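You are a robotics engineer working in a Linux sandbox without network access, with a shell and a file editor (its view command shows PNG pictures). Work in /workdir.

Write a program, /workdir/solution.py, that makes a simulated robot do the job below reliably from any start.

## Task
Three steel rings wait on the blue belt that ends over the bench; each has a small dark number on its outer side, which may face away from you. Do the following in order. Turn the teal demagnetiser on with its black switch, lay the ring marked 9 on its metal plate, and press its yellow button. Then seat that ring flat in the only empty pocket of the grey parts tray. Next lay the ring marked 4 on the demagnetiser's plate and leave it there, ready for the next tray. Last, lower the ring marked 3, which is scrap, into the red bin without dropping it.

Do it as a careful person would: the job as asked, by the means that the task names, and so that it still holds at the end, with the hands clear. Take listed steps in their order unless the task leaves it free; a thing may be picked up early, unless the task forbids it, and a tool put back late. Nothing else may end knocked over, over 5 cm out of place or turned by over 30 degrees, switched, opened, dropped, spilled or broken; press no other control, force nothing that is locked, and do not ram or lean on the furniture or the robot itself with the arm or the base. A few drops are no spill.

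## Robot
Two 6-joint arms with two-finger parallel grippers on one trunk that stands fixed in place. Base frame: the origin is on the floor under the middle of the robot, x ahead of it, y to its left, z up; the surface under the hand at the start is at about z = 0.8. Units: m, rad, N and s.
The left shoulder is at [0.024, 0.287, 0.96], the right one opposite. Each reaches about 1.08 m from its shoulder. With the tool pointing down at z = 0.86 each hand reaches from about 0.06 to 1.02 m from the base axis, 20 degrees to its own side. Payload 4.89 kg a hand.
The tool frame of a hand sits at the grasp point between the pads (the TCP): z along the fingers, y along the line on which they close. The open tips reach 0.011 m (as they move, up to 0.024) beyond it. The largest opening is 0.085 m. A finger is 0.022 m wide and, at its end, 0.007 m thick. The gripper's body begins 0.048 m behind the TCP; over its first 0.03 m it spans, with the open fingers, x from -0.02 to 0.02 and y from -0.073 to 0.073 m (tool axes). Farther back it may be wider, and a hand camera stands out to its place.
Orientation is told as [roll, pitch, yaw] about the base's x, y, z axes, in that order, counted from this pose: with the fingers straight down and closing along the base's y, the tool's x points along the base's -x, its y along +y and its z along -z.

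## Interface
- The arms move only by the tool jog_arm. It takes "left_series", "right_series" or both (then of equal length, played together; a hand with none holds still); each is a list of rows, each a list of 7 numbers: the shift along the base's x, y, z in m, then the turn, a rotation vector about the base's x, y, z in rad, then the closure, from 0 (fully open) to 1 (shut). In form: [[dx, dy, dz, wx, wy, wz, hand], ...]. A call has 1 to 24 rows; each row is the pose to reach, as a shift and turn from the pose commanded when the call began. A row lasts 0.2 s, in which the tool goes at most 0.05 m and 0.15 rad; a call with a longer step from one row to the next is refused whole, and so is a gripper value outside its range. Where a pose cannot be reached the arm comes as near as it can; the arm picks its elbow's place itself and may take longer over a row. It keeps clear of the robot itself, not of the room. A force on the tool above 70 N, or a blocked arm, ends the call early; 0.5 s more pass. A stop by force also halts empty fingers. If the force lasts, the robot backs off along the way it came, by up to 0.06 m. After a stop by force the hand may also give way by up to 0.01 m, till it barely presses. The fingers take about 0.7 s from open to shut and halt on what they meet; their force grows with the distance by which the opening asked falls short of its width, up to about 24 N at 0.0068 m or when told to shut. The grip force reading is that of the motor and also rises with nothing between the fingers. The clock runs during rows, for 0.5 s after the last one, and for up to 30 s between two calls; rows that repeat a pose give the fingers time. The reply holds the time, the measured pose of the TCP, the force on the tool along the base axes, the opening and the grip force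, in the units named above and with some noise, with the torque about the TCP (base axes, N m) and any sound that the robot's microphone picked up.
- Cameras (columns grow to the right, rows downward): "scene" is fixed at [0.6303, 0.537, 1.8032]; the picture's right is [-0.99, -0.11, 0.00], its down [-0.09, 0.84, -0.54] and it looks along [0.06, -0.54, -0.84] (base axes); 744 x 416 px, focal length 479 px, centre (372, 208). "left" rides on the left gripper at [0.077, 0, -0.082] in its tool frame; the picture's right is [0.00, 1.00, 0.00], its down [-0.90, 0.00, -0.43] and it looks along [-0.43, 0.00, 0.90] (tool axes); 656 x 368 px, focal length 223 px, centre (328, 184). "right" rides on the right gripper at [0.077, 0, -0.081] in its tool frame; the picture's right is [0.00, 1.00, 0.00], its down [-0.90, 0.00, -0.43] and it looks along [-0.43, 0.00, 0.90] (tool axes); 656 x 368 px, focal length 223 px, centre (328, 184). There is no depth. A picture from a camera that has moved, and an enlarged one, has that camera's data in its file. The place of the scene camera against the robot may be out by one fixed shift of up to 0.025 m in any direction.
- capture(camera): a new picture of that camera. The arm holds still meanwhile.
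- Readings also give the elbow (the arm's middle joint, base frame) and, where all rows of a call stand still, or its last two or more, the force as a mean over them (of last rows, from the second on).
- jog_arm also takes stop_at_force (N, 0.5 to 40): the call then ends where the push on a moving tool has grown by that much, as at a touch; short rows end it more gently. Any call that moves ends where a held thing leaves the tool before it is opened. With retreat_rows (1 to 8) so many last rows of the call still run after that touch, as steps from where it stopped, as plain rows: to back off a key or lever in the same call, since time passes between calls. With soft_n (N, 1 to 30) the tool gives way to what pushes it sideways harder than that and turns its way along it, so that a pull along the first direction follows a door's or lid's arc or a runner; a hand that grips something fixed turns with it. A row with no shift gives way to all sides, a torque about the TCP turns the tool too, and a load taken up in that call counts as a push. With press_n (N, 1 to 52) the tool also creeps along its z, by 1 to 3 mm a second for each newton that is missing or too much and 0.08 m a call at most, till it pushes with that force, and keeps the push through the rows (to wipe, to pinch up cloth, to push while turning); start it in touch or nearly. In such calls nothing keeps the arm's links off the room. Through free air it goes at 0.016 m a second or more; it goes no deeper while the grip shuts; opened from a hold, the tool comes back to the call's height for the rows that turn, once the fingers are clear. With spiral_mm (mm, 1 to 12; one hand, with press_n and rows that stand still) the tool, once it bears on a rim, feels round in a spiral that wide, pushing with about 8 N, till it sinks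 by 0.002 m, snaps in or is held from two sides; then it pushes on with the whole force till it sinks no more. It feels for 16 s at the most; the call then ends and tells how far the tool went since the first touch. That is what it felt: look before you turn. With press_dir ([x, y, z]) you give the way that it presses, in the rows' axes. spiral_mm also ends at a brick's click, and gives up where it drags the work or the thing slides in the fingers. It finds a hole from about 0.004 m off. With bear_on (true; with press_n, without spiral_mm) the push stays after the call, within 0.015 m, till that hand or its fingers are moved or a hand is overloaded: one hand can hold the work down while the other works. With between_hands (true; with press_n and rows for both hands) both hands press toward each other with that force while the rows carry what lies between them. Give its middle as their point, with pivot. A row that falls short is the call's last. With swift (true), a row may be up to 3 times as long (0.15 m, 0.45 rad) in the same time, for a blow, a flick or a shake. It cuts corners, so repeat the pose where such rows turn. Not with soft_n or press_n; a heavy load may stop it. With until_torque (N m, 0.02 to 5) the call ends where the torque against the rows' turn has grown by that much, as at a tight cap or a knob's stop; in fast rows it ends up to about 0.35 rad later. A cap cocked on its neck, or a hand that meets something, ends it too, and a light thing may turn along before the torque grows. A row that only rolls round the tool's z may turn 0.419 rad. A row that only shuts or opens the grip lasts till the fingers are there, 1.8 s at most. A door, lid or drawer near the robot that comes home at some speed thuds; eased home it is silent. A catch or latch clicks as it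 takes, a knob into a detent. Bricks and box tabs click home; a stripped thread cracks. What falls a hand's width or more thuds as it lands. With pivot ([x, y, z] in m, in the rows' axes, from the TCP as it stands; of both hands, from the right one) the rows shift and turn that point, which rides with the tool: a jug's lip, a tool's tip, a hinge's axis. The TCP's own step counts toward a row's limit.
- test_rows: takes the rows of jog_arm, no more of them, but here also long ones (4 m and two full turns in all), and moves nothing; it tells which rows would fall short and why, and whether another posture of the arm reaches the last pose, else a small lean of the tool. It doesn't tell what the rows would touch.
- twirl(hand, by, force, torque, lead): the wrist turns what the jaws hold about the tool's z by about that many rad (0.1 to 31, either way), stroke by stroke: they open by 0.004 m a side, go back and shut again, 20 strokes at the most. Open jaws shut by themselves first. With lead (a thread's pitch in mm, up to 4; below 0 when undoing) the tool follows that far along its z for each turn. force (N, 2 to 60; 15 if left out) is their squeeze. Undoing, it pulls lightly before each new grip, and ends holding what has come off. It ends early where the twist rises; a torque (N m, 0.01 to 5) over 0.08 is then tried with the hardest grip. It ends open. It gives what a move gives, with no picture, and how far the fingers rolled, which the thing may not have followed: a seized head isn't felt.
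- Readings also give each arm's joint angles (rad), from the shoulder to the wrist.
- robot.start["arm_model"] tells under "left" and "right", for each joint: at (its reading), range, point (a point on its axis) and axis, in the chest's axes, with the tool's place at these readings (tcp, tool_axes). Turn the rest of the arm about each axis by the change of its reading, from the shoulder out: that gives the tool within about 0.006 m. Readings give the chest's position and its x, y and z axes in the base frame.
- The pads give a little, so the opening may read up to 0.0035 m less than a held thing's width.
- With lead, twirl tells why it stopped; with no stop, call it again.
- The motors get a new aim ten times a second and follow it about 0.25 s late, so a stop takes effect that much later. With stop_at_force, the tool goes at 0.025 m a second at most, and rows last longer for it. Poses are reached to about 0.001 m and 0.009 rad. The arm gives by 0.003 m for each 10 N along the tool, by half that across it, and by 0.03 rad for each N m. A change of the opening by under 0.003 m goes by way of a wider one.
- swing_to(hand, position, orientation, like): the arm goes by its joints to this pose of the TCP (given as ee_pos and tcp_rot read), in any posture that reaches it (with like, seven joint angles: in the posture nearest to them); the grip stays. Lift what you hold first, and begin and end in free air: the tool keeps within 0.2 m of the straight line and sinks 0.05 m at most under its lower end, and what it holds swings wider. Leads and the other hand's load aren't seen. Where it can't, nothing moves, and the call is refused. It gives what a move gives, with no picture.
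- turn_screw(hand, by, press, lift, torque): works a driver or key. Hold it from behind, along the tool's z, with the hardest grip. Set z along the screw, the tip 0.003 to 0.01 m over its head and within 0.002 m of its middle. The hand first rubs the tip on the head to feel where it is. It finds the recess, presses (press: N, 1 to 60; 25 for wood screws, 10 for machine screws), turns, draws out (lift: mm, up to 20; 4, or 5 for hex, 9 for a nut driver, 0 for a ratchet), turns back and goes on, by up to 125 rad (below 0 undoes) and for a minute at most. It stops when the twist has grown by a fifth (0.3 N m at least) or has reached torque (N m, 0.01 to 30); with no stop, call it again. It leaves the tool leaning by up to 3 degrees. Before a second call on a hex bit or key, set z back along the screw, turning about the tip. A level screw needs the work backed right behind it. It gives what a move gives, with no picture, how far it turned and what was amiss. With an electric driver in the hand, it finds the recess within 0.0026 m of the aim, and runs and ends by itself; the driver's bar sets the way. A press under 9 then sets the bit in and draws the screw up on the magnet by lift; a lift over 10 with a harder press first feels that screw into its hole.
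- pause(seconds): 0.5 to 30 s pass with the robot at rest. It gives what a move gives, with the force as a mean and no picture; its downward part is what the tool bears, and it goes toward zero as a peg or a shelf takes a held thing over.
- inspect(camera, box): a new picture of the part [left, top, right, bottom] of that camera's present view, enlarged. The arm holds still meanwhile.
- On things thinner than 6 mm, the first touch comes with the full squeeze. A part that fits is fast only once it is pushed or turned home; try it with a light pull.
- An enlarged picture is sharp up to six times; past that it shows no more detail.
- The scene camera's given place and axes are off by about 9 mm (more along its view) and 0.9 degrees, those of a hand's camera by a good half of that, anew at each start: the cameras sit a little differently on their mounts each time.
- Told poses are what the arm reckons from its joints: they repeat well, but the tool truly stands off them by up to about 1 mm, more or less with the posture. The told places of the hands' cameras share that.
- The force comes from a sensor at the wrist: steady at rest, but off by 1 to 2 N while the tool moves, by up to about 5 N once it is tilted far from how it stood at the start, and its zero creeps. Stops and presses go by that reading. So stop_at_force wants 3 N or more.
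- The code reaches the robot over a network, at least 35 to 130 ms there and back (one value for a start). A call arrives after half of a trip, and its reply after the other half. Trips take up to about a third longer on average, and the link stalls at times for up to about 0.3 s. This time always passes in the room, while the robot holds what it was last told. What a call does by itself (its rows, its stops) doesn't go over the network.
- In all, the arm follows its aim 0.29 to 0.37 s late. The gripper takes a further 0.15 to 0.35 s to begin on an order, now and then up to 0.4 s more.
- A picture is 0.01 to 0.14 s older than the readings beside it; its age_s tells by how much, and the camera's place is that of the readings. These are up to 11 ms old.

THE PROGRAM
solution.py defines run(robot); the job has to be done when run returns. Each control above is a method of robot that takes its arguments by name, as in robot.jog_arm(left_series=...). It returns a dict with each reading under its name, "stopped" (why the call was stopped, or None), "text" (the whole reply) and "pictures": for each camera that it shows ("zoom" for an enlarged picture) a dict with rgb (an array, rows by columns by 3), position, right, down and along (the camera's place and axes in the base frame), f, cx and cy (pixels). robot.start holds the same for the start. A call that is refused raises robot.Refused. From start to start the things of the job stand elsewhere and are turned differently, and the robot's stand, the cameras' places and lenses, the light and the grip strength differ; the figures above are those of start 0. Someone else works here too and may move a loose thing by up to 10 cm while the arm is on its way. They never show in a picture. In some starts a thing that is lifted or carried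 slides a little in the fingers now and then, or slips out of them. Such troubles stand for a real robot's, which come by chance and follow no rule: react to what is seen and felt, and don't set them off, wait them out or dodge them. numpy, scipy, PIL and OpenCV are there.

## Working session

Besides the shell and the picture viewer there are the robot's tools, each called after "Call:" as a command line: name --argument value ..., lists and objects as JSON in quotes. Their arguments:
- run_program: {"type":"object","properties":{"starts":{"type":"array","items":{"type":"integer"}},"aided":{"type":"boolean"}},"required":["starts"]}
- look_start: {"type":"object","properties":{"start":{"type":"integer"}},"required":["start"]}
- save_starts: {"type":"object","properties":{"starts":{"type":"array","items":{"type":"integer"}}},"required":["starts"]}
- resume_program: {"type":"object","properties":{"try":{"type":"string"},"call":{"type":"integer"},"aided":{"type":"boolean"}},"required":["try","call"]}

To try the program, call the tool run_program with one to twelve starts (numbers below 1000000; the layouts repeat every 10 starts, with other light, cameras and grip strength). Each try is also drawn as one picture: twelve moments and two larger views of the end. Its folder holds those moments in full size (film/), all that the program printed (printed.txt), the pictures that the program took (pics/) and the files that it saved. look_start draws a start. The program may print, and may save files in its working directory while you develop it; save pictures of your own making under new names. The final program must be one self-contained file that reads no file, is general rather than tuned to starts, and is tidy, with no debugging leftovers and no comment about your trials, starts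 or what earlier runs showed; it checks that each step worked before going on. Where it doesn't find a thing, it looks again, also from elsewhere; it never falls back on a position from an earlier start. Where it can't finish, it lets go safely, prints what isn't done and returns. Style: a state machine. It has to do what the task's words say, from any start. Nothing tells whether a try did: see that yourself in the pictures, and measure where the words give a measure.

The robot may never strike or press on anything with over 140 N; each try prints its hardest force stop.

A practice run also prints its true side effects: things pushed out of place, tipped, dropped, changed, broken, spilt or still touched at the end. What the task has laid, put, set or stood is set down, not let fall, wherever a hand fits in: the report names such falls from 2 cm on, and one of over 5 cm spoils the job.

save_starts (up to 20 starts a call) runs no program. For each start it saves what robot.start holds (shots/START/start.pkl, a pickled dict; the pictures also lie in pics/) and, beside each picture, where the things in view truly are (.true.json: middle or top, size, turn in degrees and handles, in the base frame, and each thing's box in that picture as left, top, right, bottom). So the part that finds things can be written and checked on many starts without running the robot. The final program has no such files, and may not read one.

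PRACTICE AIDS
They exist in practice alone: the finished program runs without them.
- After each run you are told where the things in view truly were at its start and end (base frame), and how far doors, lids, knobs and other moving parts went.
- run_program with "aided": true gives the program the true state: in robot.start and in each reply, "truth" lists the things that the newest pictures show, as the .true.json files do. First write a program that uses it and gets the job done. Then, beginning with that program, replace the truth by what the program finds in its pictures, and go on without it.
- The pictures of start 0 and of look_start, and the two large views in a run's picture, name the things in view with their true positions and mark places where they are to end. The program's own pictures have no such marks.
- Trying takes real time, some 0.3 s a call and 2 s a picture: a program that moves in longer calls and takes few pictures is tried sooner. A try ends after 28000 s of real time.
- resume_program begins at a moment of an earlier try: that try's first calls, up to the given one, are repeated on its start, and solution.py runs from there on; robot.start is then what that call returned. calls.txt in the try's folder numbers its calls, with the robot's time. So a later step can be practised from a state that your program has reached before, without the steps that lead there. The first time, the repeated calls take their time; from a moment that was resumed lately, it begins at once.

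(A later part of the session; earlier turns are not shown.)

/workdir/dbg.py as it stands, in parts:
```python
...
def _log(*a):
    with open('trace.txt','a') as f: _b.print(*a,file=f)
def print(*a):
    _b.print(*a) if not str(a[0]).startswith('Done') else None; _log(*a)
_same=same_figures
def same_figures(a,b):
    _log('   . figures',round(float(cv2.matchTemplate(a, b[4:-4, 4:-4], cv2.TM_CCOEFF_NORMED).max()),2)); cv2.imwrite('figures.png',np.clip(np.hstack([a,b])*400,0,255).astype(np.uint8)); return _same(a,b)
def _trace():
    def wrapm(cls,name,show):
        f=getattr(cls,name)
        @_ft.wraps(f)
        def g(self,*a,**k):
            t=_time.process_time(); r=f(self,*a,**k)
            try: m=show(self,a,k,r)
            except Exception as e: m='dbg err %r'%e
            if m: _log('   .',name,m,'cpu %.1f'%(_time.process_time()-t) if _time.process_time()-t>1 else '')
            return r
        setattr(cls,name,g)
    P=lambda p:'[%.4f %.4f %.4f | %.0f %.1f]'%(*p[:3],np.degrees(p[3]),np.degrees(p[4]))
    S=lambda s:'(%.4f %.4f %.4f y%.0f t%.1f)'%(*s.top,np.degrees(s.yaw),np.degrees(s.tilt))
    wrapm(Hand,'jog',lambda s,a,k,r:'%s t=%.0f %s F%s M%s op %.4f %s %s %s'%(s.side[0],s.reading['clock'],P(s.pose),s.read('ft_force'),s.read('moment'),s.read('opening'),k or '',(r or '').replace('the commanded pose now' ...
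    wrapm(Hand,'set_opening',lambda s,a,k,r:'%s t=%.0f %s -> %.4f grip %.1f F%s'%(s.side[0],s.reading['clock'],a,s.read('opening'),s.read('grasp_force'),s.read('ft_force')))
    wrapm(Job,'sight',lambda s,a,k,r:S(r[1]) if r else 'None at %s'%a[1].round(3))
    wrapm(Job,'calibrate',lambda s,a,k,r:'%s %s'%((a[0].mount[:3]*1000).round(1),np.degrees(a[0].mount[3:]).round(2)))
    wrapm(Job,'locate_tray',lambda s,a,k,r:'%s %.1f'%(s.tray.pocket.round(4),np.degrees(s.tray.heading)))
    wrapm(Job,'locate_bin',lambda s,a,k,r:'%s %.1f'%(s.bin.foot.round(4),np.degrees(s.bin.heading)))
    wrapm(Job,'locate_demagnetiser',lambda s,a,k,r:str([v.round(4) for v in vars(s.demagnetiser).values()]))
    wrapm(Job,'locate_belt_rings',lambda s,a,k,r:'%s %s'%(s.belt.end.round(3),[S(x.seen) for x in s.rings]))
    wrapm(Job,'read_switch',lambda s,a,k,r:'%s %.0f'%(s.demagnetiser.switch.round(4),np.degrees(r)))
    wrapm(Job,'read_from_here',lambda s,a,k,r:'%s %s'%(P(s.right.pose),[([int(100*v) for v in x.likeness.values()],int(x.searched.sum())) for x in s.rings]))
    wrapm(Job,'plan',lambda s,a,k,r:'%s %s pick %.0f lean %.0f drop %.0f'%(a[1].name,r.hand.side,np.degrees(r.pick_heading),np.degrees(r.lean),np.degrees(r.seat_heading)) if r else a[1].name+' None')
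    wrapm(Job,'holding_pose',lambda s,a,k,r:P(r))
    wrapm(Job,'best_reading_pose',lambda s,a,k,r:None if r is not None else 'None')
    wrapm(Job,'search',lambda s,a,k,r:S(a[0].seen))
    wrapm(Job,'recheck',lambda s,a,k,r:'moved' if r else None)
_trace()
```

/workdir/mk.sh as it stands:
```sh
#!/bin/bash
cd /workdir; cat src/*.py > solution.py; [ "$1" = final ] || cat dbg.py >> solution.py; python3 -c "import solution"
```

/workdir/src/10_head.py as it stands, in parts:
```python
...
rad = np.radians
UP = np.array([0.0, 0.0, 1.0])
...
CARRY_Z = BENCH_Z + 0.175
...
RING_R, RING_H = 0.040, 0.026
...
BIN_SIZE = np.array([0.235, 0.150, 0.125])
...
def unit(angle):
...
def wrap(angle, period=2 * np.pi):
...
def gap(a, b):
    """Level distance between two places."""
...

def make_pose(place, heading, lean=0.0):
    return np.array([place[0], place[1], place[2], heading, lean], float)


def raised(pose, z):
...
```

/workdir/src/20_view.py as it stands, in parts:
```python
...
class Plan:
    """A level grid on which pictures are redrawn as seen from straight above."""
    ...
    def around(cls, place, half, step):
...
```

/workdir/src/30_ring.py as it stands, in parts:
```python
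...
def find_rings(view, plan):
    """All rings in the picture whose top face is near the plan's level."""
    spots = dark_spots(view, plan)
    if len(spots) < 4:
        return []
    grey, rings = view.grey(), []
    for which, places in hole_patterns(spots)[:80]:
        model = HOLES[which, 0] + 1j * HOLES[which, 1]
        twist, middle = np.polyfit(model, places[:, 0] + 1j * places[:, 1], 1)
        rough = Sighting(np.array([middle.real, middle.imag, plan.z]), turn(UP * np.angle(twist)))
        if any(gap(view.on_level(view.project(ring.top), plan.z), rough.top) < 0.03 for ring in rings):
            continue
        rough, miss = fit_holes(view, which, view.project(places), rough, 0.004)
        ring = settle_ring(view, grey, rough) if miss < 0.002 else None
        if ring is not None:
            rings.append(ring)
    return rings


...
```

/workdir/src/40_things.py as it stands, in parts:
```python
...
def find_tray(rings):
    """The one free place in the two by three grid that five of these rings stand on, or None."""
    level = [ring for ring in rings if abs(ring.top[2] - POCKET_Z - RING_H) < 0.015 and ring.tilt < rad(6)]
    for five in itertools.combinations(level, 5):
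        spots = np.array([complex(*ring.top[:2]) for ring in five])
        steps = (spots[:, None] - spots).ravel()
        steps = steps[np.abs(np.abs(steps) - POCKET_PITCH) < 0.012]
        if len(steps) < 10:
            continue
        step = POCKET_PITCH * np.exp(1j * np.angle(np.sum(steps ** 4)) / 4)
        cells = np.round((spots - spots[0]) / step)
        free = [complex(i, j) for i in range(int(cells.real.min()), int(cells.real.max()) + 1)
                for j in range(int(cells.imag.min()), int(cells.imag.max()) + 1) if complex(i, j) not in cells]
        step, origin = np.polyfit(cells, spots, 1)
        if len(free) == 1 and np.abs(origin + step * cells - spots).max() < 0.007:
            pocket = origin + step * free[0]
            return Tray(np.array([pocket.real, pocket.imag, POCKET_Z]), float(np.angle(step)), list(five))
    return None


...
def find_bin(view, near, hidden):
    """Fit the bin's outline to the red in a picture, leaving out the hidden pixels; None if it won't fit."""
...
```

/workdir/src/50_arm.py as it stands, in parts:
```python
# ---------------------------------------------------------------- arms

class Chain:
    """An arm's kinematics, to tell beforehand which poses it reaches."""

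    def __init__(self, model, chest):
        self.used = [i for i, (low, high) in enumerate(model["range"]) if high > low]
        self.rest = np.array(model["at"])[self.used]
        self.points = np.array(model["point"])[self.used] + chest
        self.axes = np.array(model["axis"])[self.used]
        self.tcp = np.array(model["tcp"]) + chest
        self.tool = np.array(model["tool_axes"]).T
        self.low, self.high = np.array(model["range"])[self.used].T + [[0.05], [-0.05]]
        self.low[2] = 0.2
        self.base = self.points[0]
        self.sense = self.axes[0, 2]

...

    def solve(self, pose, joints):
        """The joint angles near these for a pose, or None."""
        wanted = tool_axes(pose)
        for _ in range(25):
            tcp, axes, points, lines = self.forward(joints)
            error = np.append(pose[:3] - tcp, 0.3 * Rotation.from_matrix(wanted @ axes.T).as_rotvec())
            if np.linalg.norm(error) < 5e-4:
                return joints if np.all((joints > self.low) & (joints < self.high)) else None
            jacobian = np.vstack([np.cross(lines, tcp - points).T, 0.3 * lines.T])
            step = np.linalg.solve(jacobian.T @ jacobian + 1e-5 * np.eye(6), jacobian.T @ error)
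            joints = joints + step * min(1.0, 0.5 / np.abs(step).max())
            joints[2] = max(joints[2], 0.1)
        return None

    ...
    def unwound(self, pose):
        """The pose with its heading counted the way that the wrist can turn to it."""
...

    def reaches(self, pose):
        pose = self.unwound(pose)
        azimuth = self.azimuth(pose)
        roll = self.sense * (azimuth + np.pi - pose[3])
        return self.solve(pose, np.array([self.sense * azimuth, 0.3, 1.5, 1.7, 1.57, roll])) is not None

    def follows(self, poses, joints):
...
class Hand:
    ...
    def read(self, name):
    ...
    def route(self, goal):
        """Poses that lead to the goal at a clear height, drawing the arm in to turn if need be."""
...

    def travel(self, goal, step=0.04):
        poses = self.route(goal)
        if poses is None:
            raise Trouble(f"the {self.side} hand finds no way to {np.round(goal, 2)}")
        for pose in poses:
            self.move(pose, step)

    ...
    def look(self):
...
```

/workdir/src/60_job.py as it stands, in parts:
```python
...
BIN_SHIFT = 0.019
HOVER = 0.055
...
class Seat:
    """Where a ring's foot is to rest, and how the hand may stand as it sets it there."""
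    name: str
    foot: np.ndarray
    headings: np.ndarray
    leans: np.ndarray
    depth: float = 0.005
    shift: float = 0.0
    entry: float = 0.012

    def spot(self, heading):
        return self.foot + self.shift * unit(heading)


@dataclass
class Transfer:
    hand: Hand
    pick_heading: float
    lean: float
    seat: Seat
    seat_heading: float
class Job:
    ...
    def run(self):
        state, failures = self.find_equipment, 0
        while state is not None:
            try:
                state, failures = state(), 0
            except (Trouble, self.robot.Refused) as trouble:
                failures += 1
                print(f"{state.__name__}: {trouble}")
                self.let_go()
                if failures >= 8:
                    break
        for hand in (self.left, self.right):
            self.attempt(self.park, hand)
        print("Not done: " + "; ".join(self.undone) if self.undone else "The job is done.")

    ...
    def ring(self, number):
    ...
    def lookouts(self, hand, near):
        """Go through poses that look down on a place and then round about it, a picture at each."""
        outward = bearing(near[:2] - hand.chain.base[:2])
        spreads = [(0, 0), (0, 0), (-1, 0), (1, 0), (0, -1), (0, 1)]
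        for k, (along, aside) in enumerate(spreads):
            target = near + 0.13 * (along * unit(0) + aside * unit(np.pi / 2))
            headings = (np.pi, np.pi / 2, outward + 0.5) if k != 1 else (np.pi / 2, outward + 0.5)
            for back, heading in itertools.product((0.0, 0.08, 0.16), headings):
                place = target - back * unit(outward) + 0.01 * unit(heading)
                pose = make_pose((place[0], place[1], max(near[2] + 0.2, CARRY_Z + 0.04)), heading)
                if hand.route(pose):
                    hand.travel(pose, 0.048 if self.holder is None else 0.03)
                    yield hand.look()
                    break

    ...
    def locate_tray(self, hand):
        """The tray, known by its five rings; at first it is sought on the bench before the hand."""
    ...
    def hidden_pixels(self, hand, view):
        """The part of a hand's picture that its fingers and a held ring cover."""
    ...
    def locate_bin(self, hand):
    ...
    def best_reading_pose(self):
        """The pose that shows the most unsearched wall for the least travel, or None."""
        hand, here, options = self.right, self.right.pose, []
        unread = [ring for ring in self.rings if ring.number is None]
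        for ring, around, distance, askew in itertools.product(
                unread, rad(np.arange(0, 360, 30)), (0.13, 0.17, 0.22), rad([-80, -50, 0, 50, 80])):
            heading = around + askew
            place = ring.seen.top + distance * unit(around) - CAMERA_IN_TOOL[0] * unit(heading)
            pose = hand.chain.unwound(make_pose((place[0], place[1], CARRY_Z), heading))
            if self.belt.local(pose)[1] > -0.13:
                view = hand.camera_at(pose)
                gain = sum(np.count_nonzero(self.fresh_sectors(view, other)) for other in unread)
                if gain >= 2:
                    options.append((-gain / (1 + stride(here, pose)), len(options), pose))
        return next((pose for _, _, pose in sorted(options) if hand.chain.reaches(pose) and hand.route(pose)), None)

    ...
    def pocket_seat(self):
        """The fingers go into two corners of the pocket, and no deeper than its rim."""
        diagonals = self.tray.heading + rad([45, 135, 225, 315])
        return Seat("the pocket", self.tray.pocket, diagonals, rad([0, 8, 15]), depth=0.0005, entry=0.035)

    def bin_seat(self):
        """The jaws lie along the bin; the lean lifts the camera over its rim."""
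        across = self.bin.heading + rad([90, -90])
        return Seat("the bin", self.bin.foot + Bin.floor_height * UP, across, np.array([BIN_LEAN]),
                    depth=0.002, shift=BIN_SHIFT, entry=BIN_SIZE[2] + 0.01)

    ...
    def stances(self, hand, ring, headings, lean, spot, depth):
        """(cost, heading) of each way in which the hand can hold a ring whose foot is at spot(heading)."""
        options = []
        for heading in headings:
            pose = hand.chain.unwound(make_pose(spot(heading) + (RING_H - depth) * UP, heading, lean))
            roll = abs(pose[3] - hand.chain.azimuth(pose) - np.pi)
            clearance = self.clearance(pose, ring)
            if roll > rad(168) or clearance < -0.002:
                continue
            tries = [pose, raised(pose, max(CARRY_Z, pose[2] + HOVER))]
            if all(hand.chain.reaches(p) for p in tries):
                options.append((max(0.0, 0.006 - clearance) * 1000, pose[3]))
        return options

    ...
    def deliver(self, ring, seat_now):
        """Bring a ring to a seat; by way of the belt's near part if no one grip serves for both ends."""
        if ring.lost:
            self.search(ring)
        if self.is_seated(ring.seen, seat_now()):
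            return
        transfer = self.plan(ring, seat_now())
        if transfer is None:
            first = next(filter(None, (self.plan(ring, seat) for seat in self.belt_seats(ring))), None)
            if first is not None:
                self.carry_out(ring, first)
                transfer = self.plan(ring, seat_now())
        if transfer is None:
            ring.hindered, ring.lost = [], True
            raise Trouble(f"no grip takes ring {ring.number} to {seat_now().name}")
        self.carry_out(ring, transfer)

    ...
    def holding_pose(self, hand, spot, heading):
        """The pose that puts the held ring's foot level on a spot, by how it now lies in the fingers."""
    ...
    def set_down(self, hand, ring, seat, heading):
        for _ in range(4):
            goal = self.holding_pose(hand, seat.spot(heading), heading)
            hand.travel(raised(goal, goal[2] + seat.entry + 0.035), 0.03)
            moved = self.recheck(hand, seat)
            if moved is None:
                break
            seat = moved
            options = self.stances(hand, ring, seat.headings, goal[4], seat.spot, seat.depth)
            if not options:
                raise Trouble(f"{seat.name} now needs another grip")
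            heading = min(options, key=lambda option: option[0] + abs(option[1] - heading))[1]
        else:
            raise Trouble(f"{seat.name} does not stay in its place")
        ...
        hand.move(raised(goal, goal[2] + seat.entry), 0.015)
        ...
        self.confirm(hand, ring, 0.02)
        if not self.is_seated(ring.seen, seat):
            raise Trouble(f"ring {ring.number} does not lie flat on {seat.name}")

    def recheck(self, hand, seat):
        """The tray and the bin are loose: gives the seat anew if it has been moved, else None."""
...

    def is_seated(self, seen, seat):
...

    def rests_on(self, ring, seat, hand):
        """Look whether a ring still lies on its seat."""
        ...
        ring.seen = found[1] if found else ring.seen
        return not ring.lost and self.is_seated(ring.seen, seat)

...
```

```bash
cd /workdir && python3 - <<'E'
def sub(path, pairs):
    s=open(path).read()
    for a,b in pairs:
        assert s.count(a)==1,(path,a,s.count(a))
        s=s.replace(a,b)
    open(path,'w').write(s)

sub('src/10_head.py',[('''def make_pose(''','''def fit_similarity(model, seen):
    """The complex factor and shift that map the model's points best onto the seen ones."""
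    centred = model - model.mean()
    factor = np.vdot(centred, seen) / np.vdot(centred, centred)
    return factor, seen.mean() - factor * model.mean()


def make_pose(''')])
sub('src/30_ring.py',[("np.polyfit(model, places[:, 0] + 1j * places[:, 1], 1)","fit_similarity(model, places[:, 0] + 1j * places[:, 1])")])
sub('src/40_things.py',[("np.polyfit(cells, spots, 1)","fit_similarity(cells, spots)")])
sub('src/50_arm.py',[
('''        self.low, self.high = np.array(model["range"])[self.used].T + [[0.05], [-0.05]]
        self.low[2] = 0.2
''','''        self.low, self.high = np.array(model["range"])[self.used].T
'''),
('''    def solve(self, pose, joints):
        """The joint angles near these for a pose, or None."""''','''    def solve(self, pose, joints, margin=0.01):
        """The joint angles near these for a pose, so far within their limits; or None."""'''),
("np.all((joints > self.low) & (joints < self.high))","np.all((joints > self.low + margin) & (joints < self.high - margin))"),
("joints[2] = max(joints[2], 0.1)","joints[2] = max(joints[2], 0.05)"),
('''    def reaches(self, pose):
        pose = self.unwound(pose)
        azimuth = self.azimuth(pose)
        roll = self.sense * (azimuth + np.pi - pose[3])
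        return self.solve(pose, np.array([self.sense * azimuth, 0.3, 1.5, 1.7, 1.57, roll])) is not None
''','''    def bend(self, pose):
        """How far the elbow is still bent at a pose; 0 if the pose is out of reach."""
        pose = self.unwound(pose)
        azimuth = self.azimuth(pose)
        roll = self.sense * (azimuth + np.pi - pose[3])
        joints = self.solve(pose, np.array([self.sense * azimuth, 0.3, 1.5, 1.7, 1.57, roll]), 0.06)
        return 0.0 if joints is None else joints[2]
'''),
('''    def travel(self, goal, step=0.04):''','''    def can_go(self, goal):
        return self.chain.bend(goal) > EASY_BEND and self.route(goal) is not None

    def travel(self, goal, step=0.04):'''),
('''# ---------------------------------------------------------------- arms
''','''# ---------------------------------------------------------------- arms

LEAST_BEND, EASY_BEND = 0.22, 0.40

'''),
])
s=open('src/60_job.py').read()
s=s.replace("hand.chain.reaches(pose) and hand.route(pose)","hand.can_go(pose)").replace("hand.route(pose)","hand.can_go(pose)")
a=s.index('    def recheck('); b=s.index('    def rests_on(')
s=s[:a]+'''    def recheck_pocket(self, hand):
        """The tray is loose: gives its pocket anew if the rings in it are not where they were, else None."""
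        level = self.tray.pocket + RING_H * UP
        seen = [s for s in find_rings(hand.look(), Plan.around(level, 0.2, 0.0007)) if abs(s.top[2] - level[2]) < 0.012]
        if any(min(gap(s.top, known.top) for known in self.tray.rings) < 0.003 for s in seen):
            return None
        self.locate_tray(hand)
        return self.pocket_seat()

    def recheck_bin(self, hand):
        """The bin is loose: gives its seat anew if it is not where it was, else None."""
        view = hand.look()
        found = find_bin(view, self.bin.foot, self.hidden_pixels(hand, view))
        if found is not None and gap(found.foot, self.bin.foot) < 0.005 and abs(
                wrap(found.heading - self.bin.heading, np.pi)) < rad(3):
            return None
        self.locate_bin(hand)
        return self.bin_seat()

'''+s[b:]
open('src/60_job.py','w').write(s)
sub('src/60_job.py',[
('''    entry: float = 0.012

    def spot(self, heading):
        return self.foot + self.shift * unit(heading)
''','''    entry: float = 0.012
    reach: float = 0.02
    recheck: callable = None

    def spot(self, heading):
        return self.foot + self.shift * unit(heading)

    def bears(self, ring):
        """Whether a sighted ring lies flat on this seat."""
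        height = ring.top[2] - RING_H - self.foot[2]
        return gap(ring.top, self.foot) < self.reach and ring.tilt < rad(4) and abs(height) < 0.005
'''),
("if self.is_seated(ring.seen, seat_now()):","if seat_now().bears(ring.seen):"),
("if not self.is_seated(ring.seen, seat):","if not seat.bears(ring.seen):"),
("return not ring.lost and self.is_seated(ring.seen, seat)","return not ring.lost and seat.bears(ring.seen)"),
('''        diagonals = self.tray.heading + rad([45, 135, 225, 315])
        return Seat("the pocket", self.tray.pocket, diagonals, rad([0, 8, 15]), depth=0.0005, entry=0.035)
''','''        diagonals = [heading for heading in self.tray.heading + rad([45, 135, 225, 315])
                     if any((ring.top - self.tray.pocket) @ unit(heading) > 0.03 for ring in self.tray.rings)]
        return Seat("the pocket", self.tray.pocket, diagonals, rad([0, 8, 15]),
                    depth=0.0005, entry=0.035, reach=0.008, recheck=self.recheck_pocket)
'''),
('''"""The fingers go into two corners of the pocket, and no deeper than its rim."""''','''"""The fingers go into two corners of the pocket, with the camera over one of its neighbours."""'''),
("depth=0.002, shift=BIN_SHIFT, entry=BIN_SIZE[2] + 0.01)","depth=0.002, shift=BIN_SHIFT, entry=BIN_SIZE[2] + 0.01, reach=0.1, recheck=self.recheck_bin)"),
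('''            tries = [pose, raised(pose, max(CARRY_Z, pose[2] + HOVER))]
            if all(hand.chain.reaches(p) for p in tries):
                options.append((max(0.0, 0.006 - clearance) * 1000, pose[3]))
''','''            bend = hand.chain.bend(raised(pose, max(CARRY_Z, pose[2] + HOVER)))
            if bend > LEAST_BEND and hand.chain.bend(pose) > LEAST_BEND:
                options.append((1000 * max(0.0, 0.006 - clearance) + 10 * max(0.0, EASY_BEND - bend), pose[3]))
'''),
('''        for _ in range(4):
            goal = self.holding_pose(hand, seat.spot(heading), heading)
            hand.travel(raised(goal, goal[2] + seat.entry + 0.035), 0.03)
            moved = self.recheck(hand, seat)
            if moved is None:
                break
            seat = moved
''','''        steady = False
        for _ in range(4):
            goal = self.holding_pose(hand, seat.spot(heading), heading)
            hand.travel(raised(goal, goal[2] + seat.entry + 0.035), 0.03)
            moved = seat.recheck(hand) if seat.recheck and not steady else None
            if moved is None:
                break
            steady, seat = gap(moved.foot, seat.foot) < 0.003, moved
'''),
("except (Trouble, self.robot.Refused) as trouble:\n                failures","except Exception as trouble:\n                failures"),
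("except (Trouble, self.robot.Refused) as trouble:\n            print(f\"{action","except Exception as trouble:\n            print(f\"{action"),
])
sub('dbg.py',[("    wrapm(Job,'recheck',lambda s,a,k,r:'moved' if r else None)\n","""    wrapm(Job,'recheck_bin',lambda s,a,k,r:'moved' if r else None)
    wrapm(Job,'recheck_pocket',lambda s,a,k,r:'moved' if r else None)
"""),("def print(*a):\n","def print(*a):\n    import sys,traceback\n    if sys.exc_info()[0] not in (None,Trouble): _log(traceback.format_exc()); _b.print('EXC')\n")])
E
grep -n "reaches(" src/*.py; ./mk.sh
```

```text
(no output)
```

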